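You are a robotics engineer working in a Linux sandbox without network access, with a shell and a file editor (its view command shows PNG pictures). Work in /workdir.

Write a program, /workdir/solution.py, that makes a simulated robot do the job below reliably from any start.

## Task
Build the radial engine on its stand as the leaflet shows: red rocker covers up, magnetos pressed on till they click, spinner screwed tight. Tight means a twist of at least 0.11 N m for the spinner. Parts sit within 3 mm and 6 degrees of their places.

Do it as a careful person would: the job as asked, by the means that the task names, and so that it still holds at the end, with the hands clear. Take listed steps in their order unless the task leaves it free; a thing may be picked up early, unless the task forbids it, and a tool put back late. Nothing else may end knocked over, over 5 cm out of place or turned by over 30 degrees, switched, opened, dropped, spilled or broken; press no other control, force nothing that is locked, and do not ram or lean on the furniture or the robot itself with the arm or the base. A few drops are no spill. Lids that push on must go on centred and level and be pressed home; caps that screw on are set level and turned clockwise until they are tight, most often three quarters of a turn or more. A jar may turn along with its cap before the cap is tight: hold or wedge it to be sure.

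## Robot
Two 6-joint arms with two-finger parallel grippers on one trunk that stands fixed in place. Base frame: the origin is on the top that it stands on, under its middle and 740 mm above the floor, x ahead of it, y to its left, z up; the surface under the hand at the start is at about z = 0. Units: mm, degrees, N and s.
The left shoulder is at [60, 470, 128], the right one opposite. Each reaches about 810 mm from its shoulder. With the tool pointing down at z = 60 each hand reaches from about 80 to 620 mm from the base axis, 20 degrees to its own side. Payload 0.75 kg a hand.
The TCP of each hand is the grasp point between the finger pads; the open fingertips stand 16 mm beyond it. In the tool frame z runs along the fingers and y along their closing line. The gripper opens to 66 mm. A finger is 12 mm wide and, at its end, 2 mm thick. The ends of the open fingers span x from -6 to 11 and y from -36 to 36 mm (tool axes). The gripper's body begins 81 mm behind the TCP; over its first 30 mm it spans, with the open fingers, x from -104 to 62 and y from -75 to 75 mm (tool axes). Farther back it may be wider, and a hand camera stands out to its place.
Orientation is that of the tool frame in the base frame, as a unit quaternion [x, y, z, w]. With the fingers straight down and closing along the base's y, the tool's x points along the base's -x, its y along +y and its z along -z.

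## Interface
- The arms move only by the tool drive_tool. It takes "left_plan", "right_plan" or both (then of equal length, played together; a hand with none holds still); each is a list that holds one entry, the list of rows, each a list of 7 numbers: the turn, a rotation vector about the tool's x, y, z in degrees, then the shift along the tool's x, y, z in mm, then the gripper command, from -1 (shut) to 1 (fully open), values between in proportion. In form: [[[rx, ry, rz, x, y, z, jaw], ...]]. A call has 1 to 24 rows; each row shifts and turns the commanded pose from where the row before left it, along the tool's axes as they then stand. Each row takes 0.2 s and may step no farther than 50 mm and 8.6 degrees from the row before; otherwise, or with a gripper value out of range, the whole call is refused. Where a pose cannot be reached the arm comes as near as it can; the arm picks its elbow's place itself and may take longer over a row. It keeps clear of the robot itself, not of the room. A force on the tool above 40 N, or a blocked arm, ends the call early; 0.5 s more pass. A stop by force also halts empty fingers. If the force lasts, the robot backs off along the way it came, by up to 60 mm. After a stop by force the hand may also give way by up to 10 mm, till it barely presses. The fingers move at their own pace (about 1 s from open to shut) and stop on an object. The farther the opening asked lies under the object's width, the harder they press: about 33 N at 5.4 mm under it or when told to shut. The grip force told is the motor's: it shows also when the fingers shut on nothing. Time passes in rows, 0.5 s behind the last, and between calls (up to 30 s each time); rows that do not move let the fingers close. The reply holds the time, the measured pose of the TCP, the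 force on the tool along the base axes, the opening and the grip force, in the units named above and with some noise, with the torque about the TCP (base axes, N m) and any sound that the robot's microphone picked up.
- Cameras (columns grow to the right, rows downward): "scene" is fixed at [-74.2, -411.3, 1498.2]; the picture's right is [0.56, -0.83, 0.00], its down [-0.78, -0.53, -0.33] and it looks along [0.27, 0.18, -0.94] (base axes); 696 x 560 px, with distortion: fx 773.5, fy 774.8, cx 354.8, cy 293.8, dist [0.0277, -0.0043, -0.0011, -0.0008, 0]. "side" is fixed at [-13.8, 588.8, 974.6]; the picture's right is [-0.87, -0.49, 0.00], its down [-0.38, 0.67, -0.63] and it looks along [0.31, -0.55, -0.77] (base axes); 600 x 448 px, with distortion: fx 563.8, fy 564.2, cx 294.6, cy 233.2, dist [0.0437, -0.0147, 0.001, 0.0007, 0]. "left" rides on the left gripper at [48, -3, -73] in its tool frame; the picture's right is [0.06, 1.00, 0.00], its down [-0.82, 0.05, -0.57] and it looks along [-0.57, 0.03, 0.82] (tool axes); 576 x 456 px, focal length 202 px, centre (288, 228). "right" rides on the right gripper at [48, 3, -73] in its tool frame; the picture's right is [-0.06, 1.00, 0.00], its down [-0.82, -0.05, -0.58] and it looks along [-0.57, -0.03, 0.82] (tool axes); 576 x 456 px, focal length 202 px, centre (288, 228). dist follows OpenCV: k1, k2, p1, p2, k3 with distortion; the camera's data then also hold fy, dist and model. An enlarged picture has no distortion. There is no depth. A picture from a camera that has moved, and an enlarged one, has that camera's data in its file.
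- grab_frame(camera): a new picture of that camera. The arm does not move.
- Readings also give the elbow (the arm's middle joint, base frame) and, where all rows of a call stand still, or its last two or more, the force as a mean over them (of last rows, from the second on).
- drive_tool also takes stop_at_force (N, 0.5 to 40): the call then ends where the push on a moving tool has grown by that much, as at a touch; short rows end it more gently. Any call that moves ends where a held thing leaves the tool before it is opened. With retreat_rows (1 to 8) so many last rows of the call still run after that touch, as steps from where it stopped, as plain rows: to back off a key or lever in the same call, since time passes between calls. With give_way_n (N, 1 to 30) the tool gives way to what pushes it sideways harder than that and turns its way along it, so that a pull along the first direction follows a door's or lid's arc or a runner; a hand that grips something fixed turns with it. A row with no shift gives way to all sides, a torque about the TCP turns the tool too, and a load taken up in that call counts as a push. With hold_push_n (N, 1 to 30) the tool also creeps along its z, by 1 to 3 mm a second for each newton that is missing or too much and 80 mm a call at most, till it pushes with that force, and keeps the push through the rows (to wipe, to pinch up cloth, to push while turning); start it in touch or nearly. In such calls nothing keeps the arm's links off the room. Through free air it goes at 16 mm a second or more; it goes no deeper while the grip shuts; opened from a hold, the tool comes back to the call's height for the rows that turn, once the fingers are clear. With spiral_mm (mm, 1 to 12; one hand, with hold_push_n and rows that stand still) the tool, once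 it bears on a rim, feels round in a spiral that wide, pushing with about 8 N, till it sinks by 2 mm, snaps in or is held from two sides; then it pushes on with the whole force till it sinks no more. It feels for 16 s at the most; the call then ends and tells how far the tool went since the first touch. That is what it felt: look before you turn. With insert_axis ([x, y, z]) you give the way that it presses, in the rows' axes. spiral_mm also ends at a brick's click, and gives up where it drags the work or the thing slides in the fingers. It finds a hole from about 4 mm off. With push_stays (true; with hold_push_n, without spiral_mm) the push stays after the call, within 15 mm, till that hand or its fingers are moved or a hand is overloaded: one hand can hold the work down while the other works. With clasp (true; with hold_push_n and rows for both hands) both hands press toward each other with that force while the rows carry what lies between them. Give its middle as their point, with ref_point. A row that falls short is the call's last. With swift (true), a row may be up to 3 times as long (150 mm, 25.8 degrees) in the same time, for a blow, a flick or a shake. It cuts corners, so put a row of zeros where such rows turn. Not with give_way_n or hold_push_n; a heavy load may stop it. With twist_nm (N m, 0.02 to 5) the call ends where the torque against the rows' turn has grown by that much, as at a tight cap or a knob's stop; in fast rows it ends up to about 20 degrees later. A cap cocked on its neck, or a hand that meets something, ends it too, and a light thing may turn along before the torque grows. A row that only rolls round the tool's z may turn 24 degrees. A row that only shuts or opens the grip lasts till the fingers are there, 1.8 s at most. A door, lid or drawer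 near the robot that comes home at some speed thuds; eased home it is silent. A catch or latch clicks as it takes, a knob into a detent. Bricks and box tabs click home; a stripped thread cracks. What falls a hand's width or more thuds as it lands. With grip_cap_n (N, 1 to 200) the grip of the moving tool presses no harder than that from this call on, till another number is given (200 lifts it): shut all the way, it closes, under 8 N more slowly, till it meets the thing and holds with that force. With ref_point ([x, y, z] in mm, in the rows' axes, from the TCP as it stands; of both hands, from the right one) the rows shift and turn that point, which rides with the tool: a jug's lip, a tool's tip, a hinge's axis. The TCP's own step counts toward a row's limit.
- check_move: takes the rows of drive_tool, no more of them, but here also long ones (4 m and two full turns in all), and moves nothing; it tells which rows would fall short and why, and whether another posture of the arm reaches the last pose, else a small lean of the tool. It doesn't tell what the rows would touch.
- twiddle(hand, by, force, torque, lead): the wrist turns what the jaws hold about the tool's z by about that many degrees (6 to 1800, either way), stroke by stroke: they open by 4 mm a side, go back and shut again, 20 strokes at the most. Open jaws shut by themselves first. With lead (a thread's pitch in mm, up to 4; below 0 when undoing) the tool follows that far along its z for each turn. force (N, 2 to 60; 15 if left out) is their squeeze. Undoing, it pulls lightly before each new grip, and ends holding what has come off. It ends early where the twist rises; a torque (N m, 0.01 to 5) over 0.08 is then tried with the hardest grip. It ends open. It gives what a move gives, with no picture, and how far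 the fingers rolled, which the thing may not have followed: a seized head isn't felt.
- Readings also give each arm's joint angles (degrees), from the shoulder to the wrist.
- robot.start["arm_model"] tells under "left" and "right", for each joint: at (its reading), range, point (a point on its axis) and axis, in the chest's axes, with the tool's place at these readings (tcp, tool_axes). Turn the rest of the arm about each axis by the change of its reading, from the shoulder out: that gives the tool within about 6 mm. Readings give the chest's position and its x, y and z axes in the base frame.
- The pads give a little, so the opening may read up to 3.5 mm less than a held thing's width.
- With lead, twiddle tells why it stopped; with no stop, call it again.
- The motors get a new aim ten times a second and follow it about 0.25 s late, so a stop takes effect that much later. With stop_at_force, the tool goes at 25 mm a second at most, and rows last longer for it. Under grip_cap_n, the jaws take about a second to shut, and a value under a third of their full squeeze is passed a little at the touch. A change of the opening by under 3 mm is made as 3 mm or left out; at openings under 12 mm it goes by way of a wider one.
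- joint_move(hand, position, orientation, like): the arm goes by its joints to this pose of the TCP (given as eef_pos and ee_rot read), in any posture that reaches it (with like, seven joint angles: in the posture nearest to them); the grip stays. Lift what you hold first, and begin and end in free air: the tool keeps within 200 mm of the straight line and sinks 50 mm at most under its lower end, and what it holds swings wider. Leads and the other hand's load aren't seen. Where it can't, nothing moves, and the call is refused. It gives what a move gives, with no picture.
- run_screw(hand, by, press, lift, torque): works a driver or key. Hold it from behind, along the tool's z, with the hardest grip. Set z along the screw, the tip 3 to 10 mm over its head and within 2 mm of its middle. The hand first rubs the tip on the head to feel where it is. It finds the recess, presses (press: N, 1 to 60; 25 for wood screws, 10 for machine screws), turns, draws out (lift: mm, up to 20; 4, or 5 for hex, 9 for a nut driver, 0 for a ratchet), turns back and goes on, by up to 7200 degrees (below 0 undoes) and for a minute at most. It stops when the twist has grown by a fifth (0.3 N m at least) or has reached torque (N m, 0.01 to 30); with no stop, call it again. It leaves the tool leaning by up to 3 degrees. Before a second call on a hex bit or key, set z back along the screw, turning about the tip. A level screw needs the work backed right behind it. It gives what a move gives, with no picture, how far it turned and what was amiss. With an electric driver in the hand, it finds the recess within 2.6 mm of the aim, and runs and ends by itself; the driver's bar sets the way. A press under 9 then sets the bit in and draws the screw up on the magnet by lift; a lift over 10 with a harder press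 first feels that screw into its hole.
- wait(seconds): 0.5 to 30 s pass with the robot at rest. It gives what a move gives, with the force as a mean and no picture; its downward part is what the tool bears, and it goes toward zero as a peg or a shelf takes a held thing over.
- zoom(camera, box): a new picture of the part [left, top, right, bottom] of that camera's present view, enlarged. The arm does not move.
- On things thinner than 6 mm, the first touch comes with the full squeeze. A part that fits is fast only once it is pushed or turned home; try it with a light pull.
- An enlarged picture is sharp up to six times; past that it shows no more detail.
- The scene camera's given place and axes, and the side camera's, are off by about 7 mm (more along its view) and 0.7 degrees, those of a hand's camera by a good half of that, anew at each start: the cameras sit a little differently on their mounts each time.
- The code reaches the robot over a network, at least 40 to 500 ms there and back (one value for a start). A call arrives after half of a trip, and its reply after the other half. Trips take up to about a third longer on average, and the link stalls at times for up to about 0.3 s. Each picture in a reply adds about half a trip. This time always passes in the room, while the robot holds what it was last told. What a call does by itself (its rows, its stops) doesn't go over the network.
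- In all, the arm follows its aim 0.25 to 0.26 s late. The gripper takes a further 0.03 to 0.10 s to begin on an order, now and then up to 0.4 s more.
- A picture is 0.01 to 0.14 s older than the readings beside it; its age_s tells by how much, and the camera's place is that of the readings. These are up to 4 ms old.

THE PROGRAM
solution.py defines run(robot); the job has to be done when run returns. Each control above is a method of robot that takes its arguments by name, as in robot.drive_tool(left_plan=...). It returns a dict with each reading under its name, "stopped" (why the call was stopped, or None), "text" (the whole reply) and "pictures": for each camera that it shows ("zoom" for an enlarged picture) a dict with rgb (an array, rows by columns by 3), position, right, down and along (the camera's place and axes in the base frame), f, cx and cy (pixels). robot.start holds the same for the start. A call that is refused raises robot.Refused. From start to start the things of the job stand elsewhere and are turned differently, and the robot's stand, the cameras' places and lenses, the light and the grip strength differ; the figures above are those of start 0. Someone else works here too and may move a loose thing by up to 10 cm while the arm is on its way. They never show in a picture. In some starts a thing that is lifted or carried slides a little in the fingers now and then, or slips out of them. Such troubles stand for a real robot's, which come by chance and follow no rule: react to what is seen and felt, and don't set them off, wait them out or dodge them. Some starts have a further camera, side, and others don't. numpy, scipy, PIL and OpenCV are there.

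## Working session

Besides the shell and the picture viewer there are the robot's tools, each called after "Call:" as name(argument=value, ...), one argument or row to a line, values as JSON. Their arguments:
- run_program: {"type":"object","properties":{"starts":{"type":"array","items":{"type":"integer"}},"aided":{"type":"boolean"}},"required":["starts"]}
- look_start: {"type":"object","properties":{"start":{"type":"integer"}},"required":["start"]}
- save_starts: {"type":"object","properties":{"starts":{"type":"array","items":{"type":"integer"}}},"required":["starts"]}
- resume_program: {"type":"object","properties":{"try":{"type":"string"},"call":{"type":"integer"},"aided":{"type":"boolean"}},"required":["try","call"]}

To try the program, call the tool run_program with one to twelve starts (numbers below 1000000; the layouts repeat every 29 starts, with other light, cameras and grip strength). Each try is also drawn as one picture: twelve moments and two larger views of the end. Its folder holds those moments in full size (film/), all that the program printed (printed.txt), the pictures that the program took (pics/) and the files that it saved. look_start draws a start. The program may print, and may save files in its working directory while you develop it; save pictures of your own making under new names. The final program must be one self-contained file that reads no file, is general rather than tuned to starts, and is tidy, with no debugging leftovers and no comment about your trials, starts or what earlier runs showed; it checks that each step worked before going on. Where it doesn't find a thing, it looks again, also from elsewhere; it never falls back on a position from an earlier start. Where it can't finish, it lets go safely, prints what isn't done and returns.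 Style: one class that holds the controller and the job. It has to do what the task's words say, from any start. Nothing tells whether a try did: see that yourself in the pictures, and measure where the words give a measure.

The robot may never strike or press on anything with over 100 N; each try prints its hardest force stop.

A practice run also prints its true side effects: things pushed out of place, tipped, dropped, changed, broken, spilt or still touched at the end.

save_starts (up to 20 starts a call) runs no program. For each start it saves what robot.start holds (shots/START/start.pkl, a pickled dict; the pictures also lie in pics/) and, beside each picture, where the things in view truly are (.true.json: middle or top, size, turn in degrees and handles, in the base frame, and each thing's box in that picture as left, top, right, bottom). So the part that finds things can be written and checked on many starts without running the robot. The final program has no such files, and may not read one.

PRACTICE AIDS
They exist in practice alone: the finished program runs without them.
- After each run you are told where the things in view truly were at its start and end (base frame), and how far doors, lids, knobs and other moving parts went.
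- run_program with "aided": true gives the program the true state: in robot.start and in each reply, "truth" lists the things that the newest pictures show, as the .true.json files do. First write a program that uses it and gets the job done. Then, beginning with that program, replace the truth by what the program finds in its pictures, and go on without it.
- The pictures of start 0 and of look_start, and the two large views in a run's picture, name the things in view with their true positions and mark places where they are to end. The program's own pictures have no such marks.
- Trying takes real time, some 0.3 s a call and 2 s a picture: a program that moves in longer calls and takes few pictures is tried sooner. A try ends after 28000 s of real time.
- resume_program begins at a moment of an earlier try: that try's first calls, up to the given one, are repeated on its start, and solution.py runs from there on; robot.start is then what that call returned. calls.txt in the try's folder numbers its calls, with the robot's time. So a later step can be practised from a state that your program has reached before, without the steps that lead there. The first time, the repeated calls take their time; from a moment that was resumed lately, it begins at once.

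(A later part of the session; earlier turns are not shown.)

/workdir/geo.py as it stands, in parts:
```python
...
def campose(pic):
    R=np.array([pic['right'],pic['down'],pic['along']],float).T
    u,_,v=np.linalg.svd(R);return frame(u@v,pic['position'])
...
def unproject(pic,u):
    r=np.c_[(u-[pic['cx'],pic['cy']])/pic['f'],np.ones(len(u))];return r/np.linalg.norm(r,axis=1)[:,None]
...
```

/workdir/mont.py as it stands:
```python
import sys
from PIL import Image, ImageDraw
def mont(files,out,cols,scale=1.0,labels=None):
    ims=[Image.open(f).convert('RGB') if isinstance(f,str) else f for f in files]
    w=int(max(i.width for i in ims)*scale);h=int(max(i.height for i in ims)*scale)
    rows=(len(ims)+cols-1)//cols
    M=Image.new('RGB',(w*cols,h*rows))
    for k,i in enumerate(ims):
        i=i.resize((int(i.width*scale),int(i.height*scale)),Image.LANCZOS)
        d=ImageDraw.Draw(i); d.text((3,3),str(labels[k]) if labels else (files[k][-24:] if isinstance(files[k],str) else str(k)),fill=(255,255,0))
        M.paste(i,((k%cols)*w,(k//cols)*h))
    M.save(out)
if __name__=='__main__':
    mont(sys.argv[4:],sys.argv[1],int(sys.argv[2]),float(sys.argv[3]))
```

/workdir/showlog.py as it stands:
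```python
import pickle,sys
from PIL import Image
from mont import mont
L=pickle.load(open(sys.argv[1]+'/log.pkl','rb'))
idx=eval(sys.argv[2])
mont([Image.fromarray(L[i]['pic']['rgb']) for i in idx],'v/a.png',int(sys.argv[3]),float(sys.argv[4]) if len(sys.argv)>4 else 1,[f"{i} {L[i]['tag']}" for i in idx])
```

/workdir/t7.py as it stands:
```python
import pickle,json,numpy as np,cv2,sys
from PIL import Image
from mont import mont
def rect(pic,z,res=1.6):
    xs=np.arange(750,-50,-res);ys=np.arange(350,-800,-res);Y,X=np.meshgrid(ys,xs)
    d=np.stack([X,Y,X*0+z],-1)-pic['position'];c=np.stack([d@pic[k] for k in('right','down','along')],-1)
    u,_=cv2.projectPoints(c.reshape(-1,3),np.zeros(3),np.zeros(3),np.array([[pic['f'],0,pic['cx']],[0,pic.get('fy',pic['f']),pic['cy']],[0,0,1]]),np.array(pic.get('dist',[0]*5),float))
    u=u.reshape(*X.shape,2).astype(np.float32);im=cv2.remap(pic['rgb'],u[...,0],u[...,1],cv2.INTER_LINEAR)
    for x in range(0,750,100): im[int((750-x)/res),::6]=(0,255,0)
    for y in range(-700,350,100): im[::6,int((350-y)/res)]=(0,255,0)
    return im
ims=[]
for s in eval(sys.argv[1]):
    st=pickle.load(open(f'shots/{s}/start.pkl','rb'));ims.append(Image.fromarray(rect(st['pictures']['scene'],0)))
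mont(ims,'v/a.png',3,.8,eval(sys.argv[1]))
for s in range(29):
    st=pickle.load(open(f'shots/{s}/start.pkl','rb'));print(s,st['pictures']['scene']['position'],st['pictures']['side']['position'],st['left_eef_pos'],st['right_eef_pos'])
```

View /workdir/v/a.png

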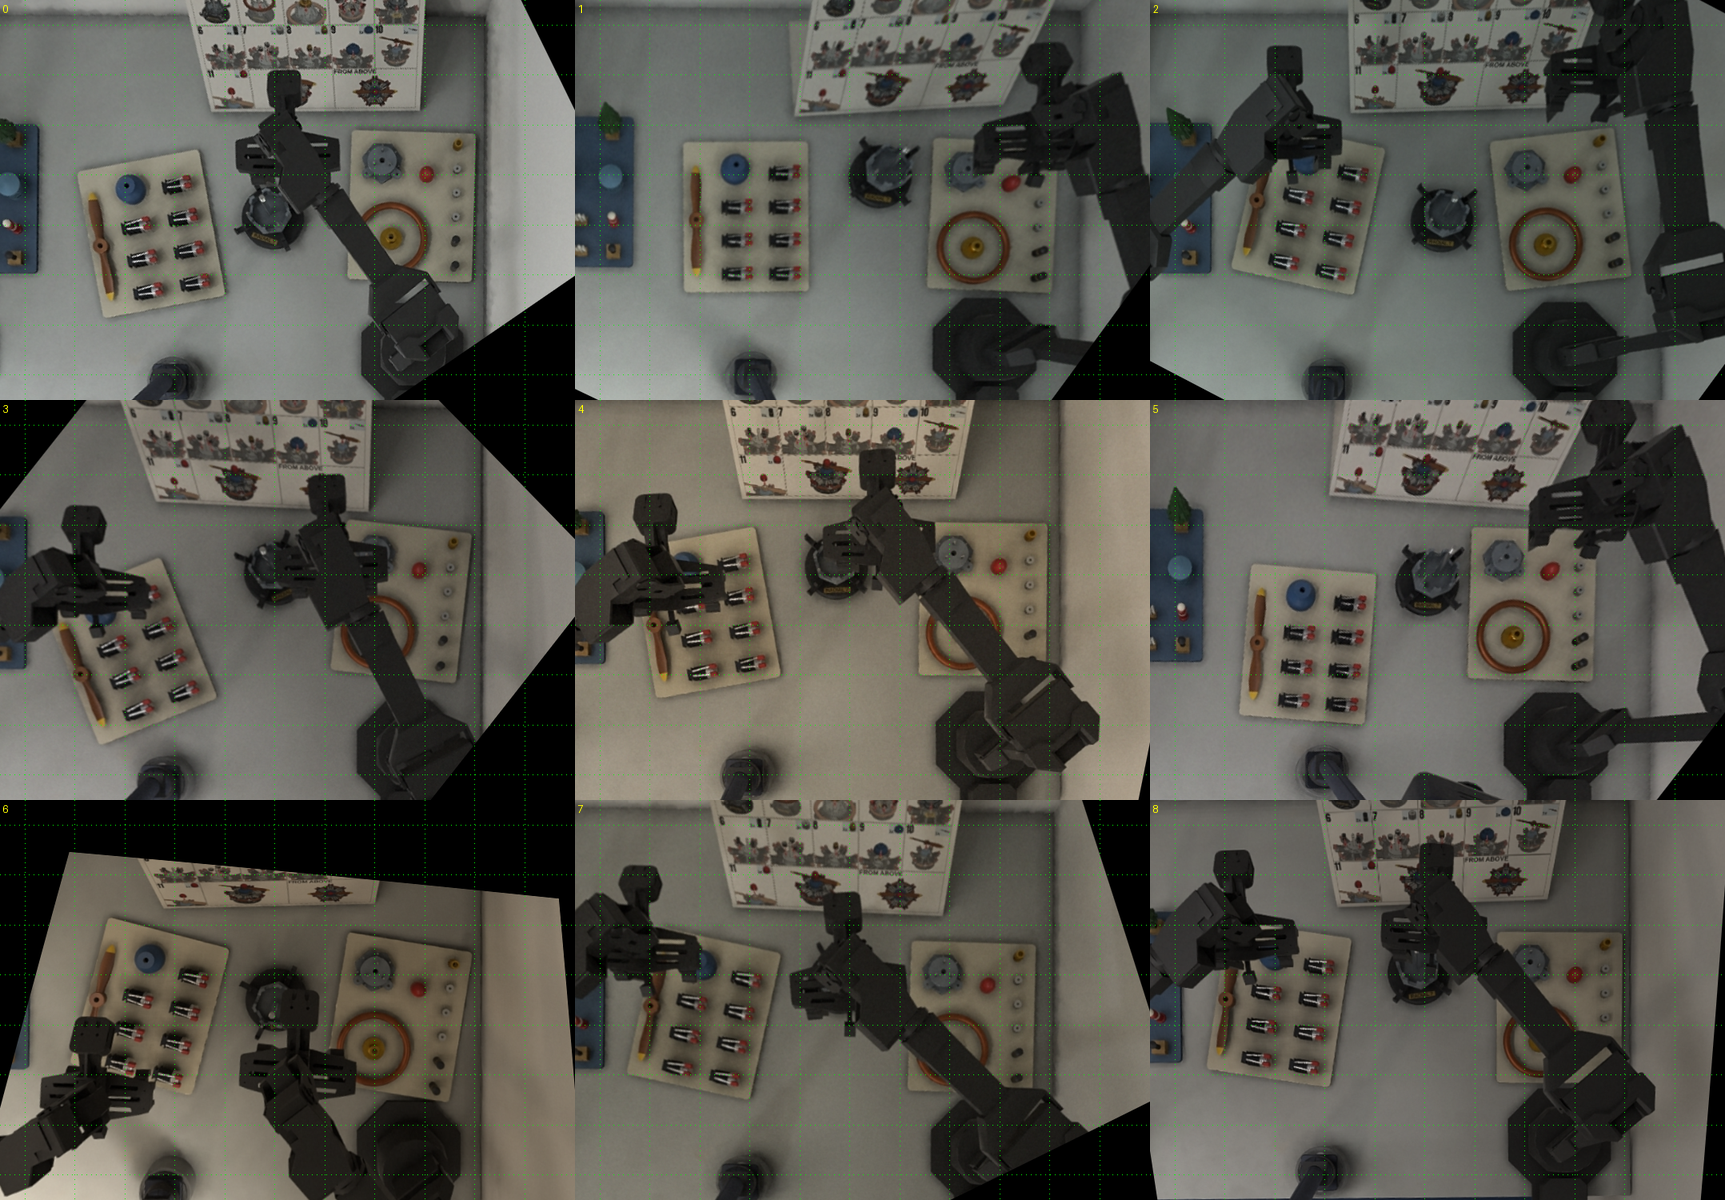

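```bash
cd /workdir; python3 - <<'E'
import json,numpy as np
for s in range(29):
    t=json.load(open(f'shots/{s}/pics/000_scene.true.json'))['things']+json.load(open(f'shots/{s}/pics/000_side.true.json'))['things']
    g=lambda n:[x for x in t if x['name']==n]
    r=g('exhaust ring')[0];a=np.radians(r['yaw']);R=np.array([[np.cos(a),-np.sin(a)],[np.sin(a),np.cos(a)]]);c=np.array(r['centre'][:2])
    n=g('nose case')[0];a=np.radians(n['yaw']);Q=np.array([[np.cos(a),-np.sin(a)],[np.sin(a),np.cos(a)]]);nc=np.array(n['centre'][:2]);pr=nc+Q@[-72,-100]
    dl=lambda p:int(np.hypot(p[0]-60,p[1]-470));dr=lambda p:int(np.hypot(p[0]-60,p[1]+470))
    cy=sorted({tuple(x['centre'][:2]) for x in g('engine cylinder')},key=dr)
    print(s,'sun',(c+R@[127,191]).round(),'mag',(c+R@[128,-48]).round(),'nose',dr(nc),dl(nc),'prop',dr(pr),dl(pr),'cyl',[(dr(p),dl(p)) for p in cy])
E
python3 showlog.py runs/005_start12 "[36,38,40,42]" 2 1
```

```text
0 sun [ 479. -557.] mag [ 240. -554.] nose 651 497 prop 651 388 cyl [(452, 527), (487, 536), (528, 553), (536, 433), (567, 444), (574, 577), (602, 464)]
1 sun [ 447. -576.] mag [ 209. -568.] nose 613 562 prop 625 445 cyl [(428, 555), (456, 574), (490, 601), (518, 464), (531, 633), (541, 488), (570, 518)]
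2 sun [ 480. -533.] mag [ 243. -563.] nose 639 574 prop 673 451 cyl [(490, 501), (501, 537), (521, 579), (548, 626), (583, 423), (593, 465), (609, 514)]
3 sun [ 471. -555.] mag [ 233. -531.] nose 662 432 prop 651 342 cyl [(450, 516), (493, 509), (528, 424), (540, 511), (565, 416), (591, 522), (607, 418)]
4 sun [ 465. -551.] mag [ 226. -548.] nose 685 492 prop 686 378 cyl [(487, 502), (522, 516), (562, 538), (572, 409), (601, 426), (606, 566), (637, 452)]
5 sun [ 459. -509.] mag [ 220. -506.] nose 586 516 prop 620 399 cyl [(437, 512), (448, 530), (468, 556), (496, 588), (531, 421), (540, 443), (557, 473)]
6 sun [ 436. -554.] mag [ 200. -518.] nose 638 573 prop 677 450 cyl [(496, 493), (504, 531), (521, 574), (545, 622), (590, 416), (597, 462), (611, 511)]
7 sun [ 450. -538.] mag [ 211. -535.] nose 667 529 prop 708 405 cyl [(527, 454), (534, 490), (551, 532), (574, 579), (620, 375), (627, 419), (641, 467)]
8 sun [ 445. -561.] mag [ 206. -558.] nose 674 526 prop 709 402 cyl [(525, 460), (537, 493), (556, 534), (583, 578), (618, 379), (628, 420), (645, 466)]
9 sun [ 479. -536.] mag [ 240. -524.] nose 671 527 prop 720 405 cyl [(546, 433), (549, 474), (559, 521), (577, 571), (640, 361), (643, 409), (652, 461)]
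10 sun [ 478. -532.] mag [ 239. -520.] nose 675 516 prop 693 395 cyl [(498, 488), (522, 513), (552, 544), (588, 400), (589, 581), (608, 429), (635, 466)]
11 sun [ 467. -555.] mag [ 229. -577.] nose 637 566 prop 649 446 cyl [(451, 545), (479, 569), (514, 598), (539, 456), (555, 634), (563, 484), (593, 519)]
12 sun [ 438. -533.] mag [ 199. -534.] nose 663 467 prop 649 370 cyl [(450, 531), (493, 530), (527, 437), (541, 537), (564, 436), (592, 553), (607, 445)]
13 sun [ 485. -488.] mag [ 253. -547.] nose 669 502 prop 697 381 cyl [(506, 469), (524, 494), (549, 526), (581, 564), (598, 381), (613, 412), (635, 450)]
14 sun [ 453. -576.] mag [ 214. -573.] nose 663 543 prop 652 432 cyl [(452, 561), (495, 574), (530, 468), (541, 594), (567, 483), (591, 621), (609, 508)]
15 sun [ 477. -549.] mag [ 241. -587.] nose 596 570 prop 637 447 cyl [(458, 510), (464, 544), (479, 583), (503, 626), (552, 429), (557, 469), (570, 513)]
16 sun [ 490. -517.] mag [ 253. -551.] nose 611 481 prop 663 359 cyl [(493, 475), (494, 451), (501, 506), (516, 545), (587, 391), (588, 362), (593, 430)]
17 sun [ 429. -584.] mag [ 191. -560.] nose 647 478 prop 613 398 cyl [(420, 580), (474, 569), (482, 488), (530, 476), (532, 566), (581, 473), (590, 571)]
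18 sun [ 472. -525.] mag [ 234. -501.] nose 662 549 prop 677 428 cyl [(480, 518), (507, 543), (540, 575), (569, 430), (579, 613), (592, 460), (621, 498)]
19 sun [ 457. -481.] mag [ 219. -461.] nose 703 513 prop 704 395 cyl [(503, 506), (539, 525), (580, 552), (586, 415), (618, 438), (626, 584), (653, 469)]
20 sun [ 468. -495.] mag [ 233. -542.] nose 651 527 prop 677 405 cyl [(487, 491), (505, 518), (530, 551), (563, 589), (580, 404), (595, 436), (616, 475)]
21 sun [ 469. -549.] mag [ 231. -567.] nose 608 527 prop 631 410 cyl [(439, 525), (458, 543), (486, 568), (521, 600), (531, 433), (547, 455), (570, 485)]
22 sun [ 440. -567.] mag [ 201. -572.] nose 621 567 prop 637 448 cyl [(443, 544), (466, 568), (498, 599), (532, 456), (537, 634), (553, 484), (580, 520)]
23 sun [ 463. -544.] mag [ 224. -549.] nose 686 503 prop 706 382 cyl [(512, 472), (535, 497), (565, 529), (600, 566), (603, 384), (622, 414), (648, 452)]
24 sun [ 473. -500.] mag [ 234. -501.] nose 676 460 prop 675 353 cyl [(476, 499), (512, 505), (554, 519), (560, 404), (590, 412), (600, 541), (627, 429)]
25 sun [ 442. -535.] mag [ 203. -545.] nose 666 459 prop 666 354 cyl [(466, 505), (502, 509), (543, 522), (550, 411), (580, 416), (590, 541), (617, 431)]
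26 sun [ 456. -556.] mag [ 218. -536.] nose 689 543 prop 698 422 cyl [(501, 510), (530, 537), (566, 569), (587, 424), (607, 607), (613, 454), (644, 492)]
27 sun [ 442. -520.] mag [ 204. -496.] nose 651 519 prop 702 396 cyl [(532, 474), (533, 436), (541, 518), (556, 566), (626, 360), (627, 405), (633, 456)]
28 sun [ 442. -488.] mag [ 204. -501.] nose 672 451 prop 664 351 cyl [(464, 509), (504, 510), (545, 416), (549, 519), (579, 416), (597, 536), (619, 427)]
```

View /workdir/v/a.png

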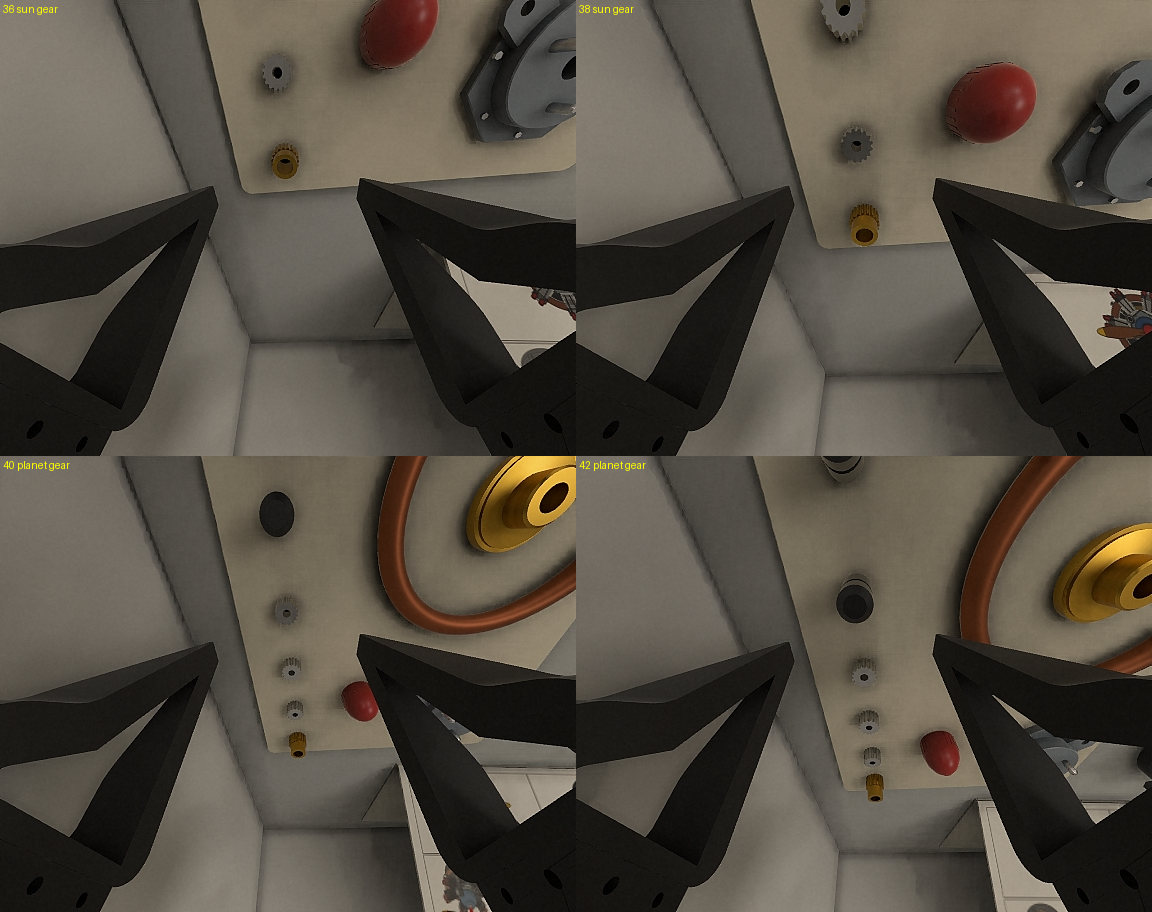

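```bash
cd /workdir; python3 - <<'E'
import pickle,numpy as np
from geo import *
L=pickle.load(open('runs/005_start12/log.pkl','rb'))
def ray(i,u):
    p=L[i]['pic'];C=campose(p);return C[:3,3],C[:3,:3]@unproject(p,np.array([u],float))[0]
for i,us in((36,[(115,0),(190,190),(248,342)]),(38,[(645-576,0),(745-576,200),(826-576,374)]),(40,[(120,0),(192,640-456),(263,826-456)])):
    print(i,[(o-d*o[2]/d[2]).round() for o,d in(ray(i,u) for u in us)])
for i,u in((36,(235,455)),(38,(815-576,455)),(40,(255,455))):
    o,d=ray(i,u);print([(o+d*(x-o[0])/d[0]).round() for x in(800,850)])
E
python3 t7.py "[15,17,14,11,22,1]" >/dev/null
python3 - <<'E'
import sys;sys.path.insert(0,'/workdir')
from PIL import Image
from mont import mont
mont([f'/workdir/shots/{s}/pics/000_side.png' for s in (15,17,14,11,22,1)],'/workdir/v/b.png',3,1)
E
```

```text
36 [array([ 346., -618.,    0.]), array([ 456., -615.,    0.]), array([ 717., -612.,    0.])]
38 [array([ 324., -620.,    0.]), array([ 419., -614.,    0.]), array([ 706., -606.,    0.])]
40 [array([ 205., -616.,    0.]), array([ 310., -613.,   -0.]), array([ 688., -604.,    0.])]
[array([ 800., -628.,  110.]), array([ 850., -640.,  104.])]
[array([ 800., -628.,   68.]), array([ 850., -640.,   61.])]
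[array([ 800., -625.,   95.]), array([ 850., -634.,   89.])]
```

View /workdir/v/a.png

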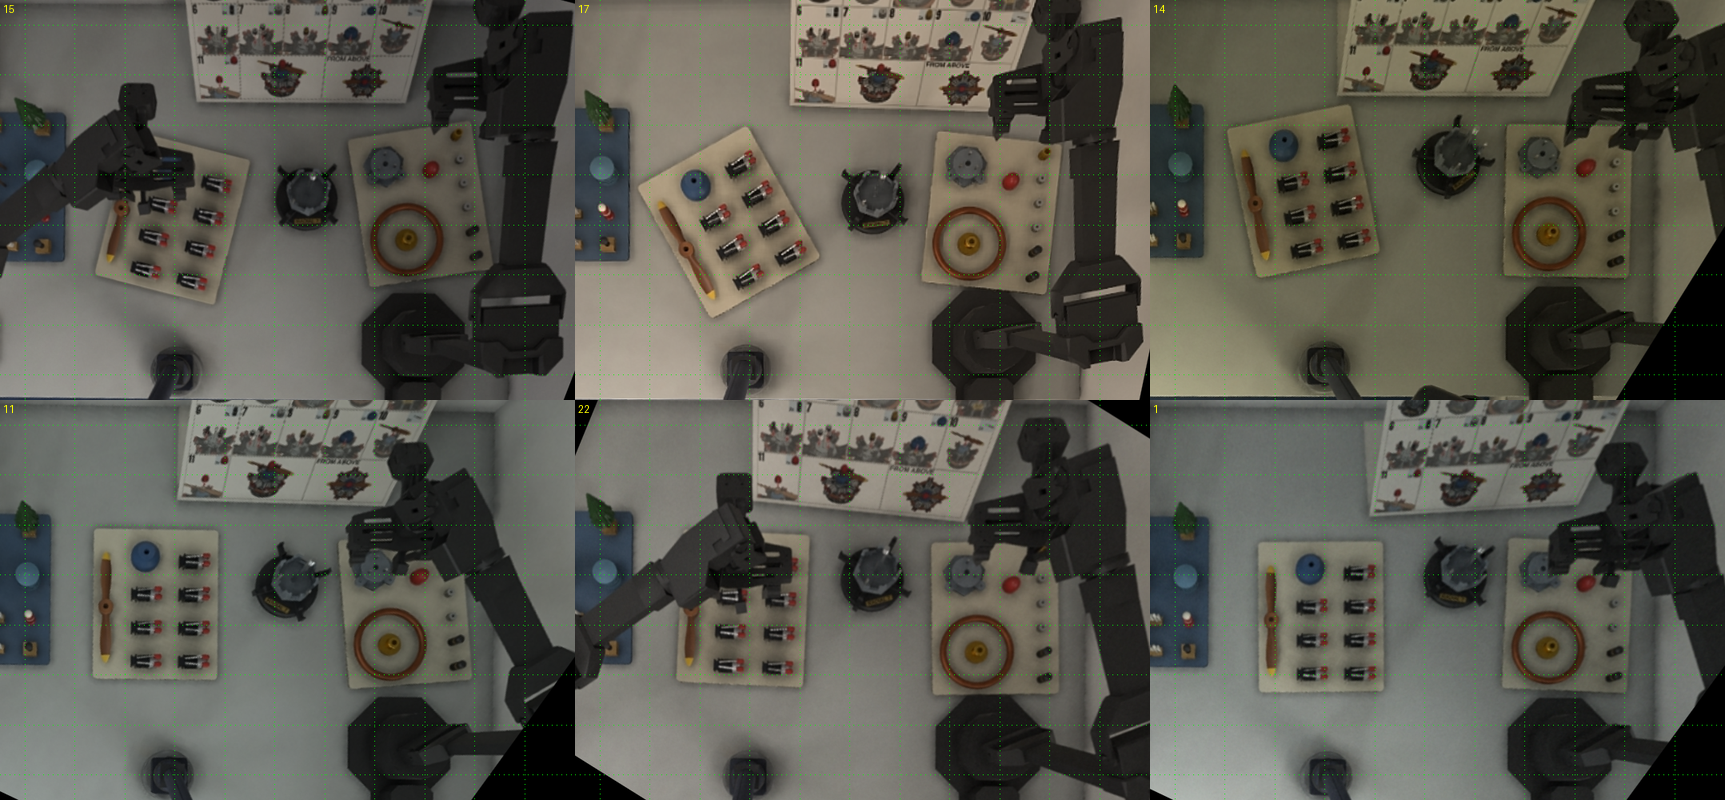

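View /workdir/v/b.png

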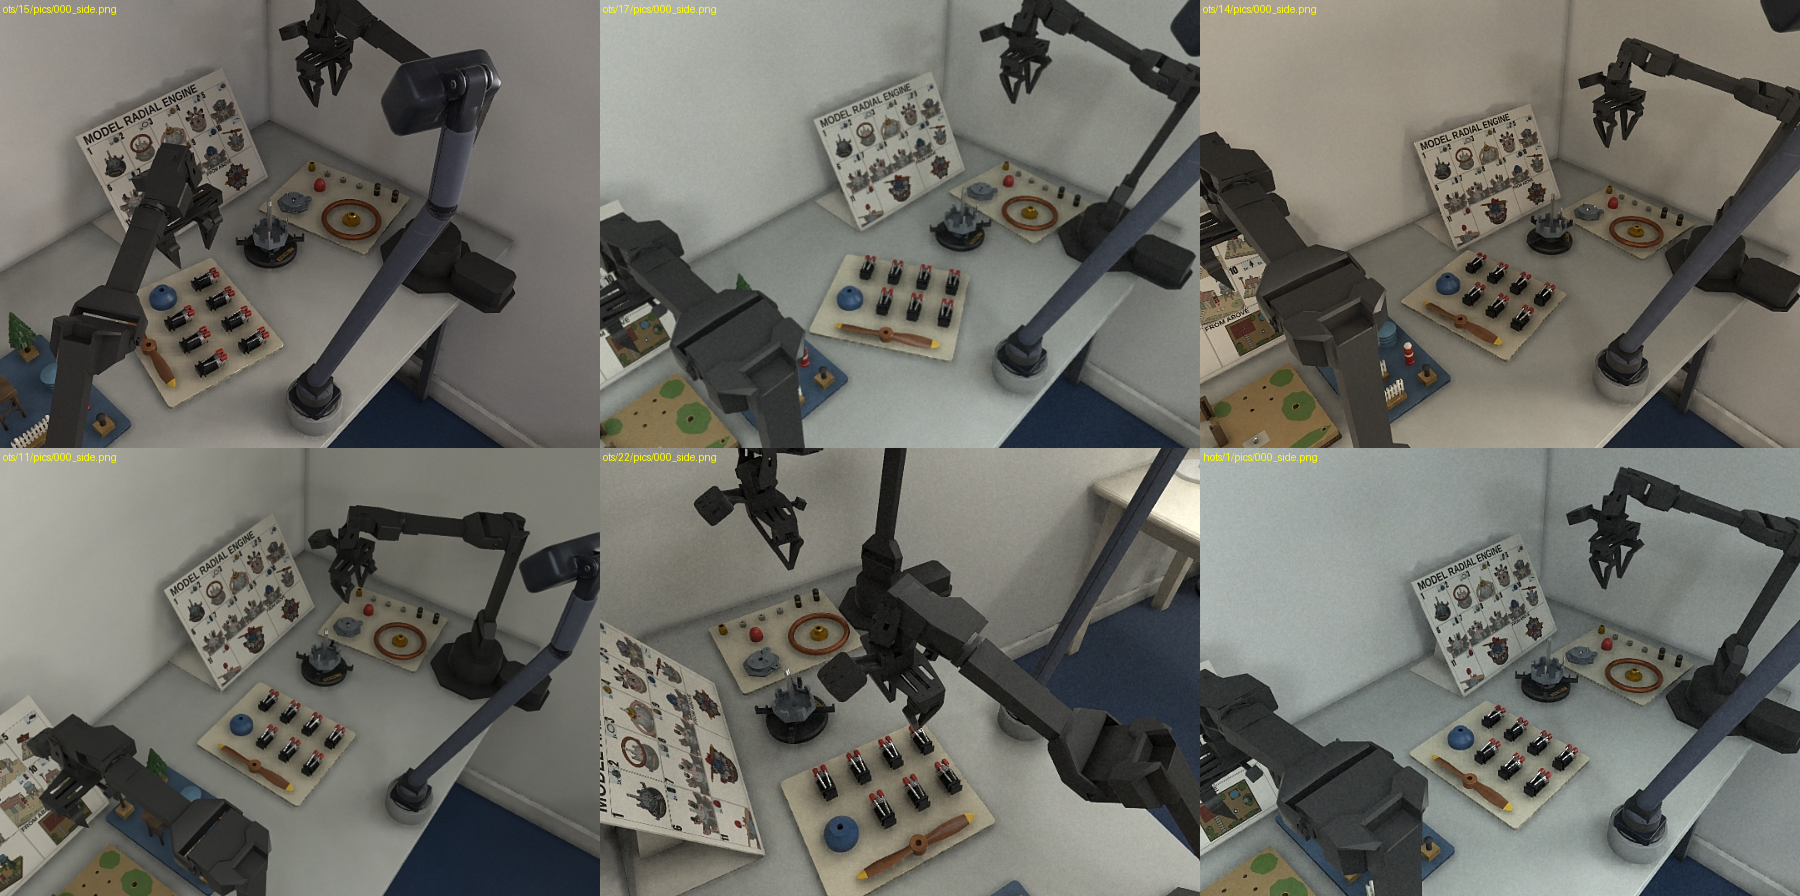

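```bash
cd /workdir; python3 - <<'E'
import pickle
for k in ['cover1','cyl1','drum1','hub1','mag1','nose1','planet1','spin1','sun1']:
    d=pickle.load(open('v/%s.pkl'%k,'rb')); print(k,{a:round(float(b),2) for a,b in d[0].items()})
st=pickle.load(open('shots/0/start.pkl','rb'));print(st['arm_model']['right']); print({k:v for k,v in st['pictures']['right'].items() if k!='rgb'})
E
python3 showlog.py runs/006_start24 "[1,5,7,11,15,23,27,29,33,17,19,21]" 4 0.7
```

```text
cover1 {'zb': 3.7, 'ao': 35.21, 'hp0': 6.32, 'ao2': 37.15, 'hp': 7.82, 'rb': 29.02, 'hb': 16.83, 'rb2': 28.97, 'hb2': 18.0, 'rh': 5.28, 'pp': 17.8, 'rp': 2.54, 'zp': 28.44, 'rp2': 1.21, 'top': 30.54, 'pd': 39.0, 're': 9.13, 'he': 11.53, 'rhe': 2.72, 'pb': 33.99, 'rbo': 1.77, 'hbo': 9.48}
cyl1 {'x0': 29.8, 'x1': 32.72, 'w0': 10.92, 'u0': 7.6, 'wn': 8.06, 'un': 7.43, 'x2': 38.4, 'x3': 41.38, 'w2': 11.7, 'u2': 11.51, 'rb': 13.54, 'x4': 65.58, 'rh': 14.0, 'x5': 78.01, 'x6': 84.38, 'r6': 7.03, 'kx0': 72.56, 'kx1': 88.76, 'ky0': 2.99, 'ky1': 12.09, 'kz0': 5.64, 'kz1': 16.5, 'kc': 2.01, 'px0': 41.31, 'py0': 4.32, 'pz0': 13.26, 'py1': 7.62, 'pz1': 15.09, 'pr': 0.05}
drum1 {'r0': 22.0, 'h0': 6.19, 'r1': 20.1, 'h1': 8.69, 'r2': 10.99, 'h2': 21.22, 'r3': 10.02, 'top': 22.31, 'rh': 5.35}
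hub1 {'r0': 15.0, 'h0': 13.2, 'r1': 15.13, 'top': 16.88, 'rh': 5.42}
mag1 {'r0': 8.0, 'h0': 18.62, 'h1': 20.59, 'r1': 6.78, 'h2': 30.97, 'r2': 5.02, 'top': 34.13, 'h0b': 16.6, 'h1b': 19.03}
nose1 {'r0': 29.0, 'r1': 29.39, 'h1': 12.22, 'r2': 26.97, 'h2': 19.14, 'r3': 16.23, 'top': 33.09, 'rh': 5.37}
planet1 {'r0': 7.02, 'r1': 8.05, 'top': 12.0, 'rh': 2.68, 'w0': 1.05, 'w1': 0.42}
spin1 {'r0': 15.0, 'r1': 14.25, 'r2': 12.55, 'r3': 9.82, 'r4': 5.64, 'r5': 3.31, 'h0': 12.72, 'top': 33.73}
sun1 {'r0': 7.82, 'r1': 8.78, 'h': 11.93, 'r2': 7.54, 'top': 22.0, 'rh': 4.95, 'w0': 1.01, 'w1': 0.41}
{'at': [37.3, -3.96, 0.0, 73.6, -0.08, 111.19, 37.05], 'range': [[-175.0, 175.0], [-104.0, 70.0], [0.0, 0.0], [2.0, 178.0], [-175.0, 175.0], [-105.0, 126.0], [-175.0, 175.0]], 'point': [[60.0, -470.0, -48.0], [60.0, -470.0, 0.0], [60.0, -470.0, 0.0], [90.8, -446.6, 303.4], [239.9, -332.9, 373.0], [314.5, -276.1, 407.8], [313.4, -277.1, 303.1]], 'axis': [[0.0, 0.0, 1.0], [-0.6059, 0.7955, 0.0], [0.0, 0.0, 0.0], [-0.6059, 0.7955, 0.0], [0.7458, 0.5681, 0.3479], [-0.6056, 0.7958, -0.0013], [-0.0107, -0.0097, -0.9999]], 'slides': [False, False, False, False, False, False, False], 'tcp': [312.5, -278.1, 208.1], 'tool_axes': [[-0.9999, -0.003, 0.0099], [-0.0031, 0.9999, -0.0097], [-0.0099, -0.0097, -0.9999]]}
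{'position': array([ 265.7, -275.9,  408.8]), 'right': array([ 0.058 ,  0.9982, -0.0105]), 'down': array([ 0.8222, -0.0419,  0.5677]), 'along': array([ 0.5662, -0.0416, -0.8231]), 'f': 202.3, 'cx': 288.0, 'cy': 228.0, 'age_s': 0.023}
```

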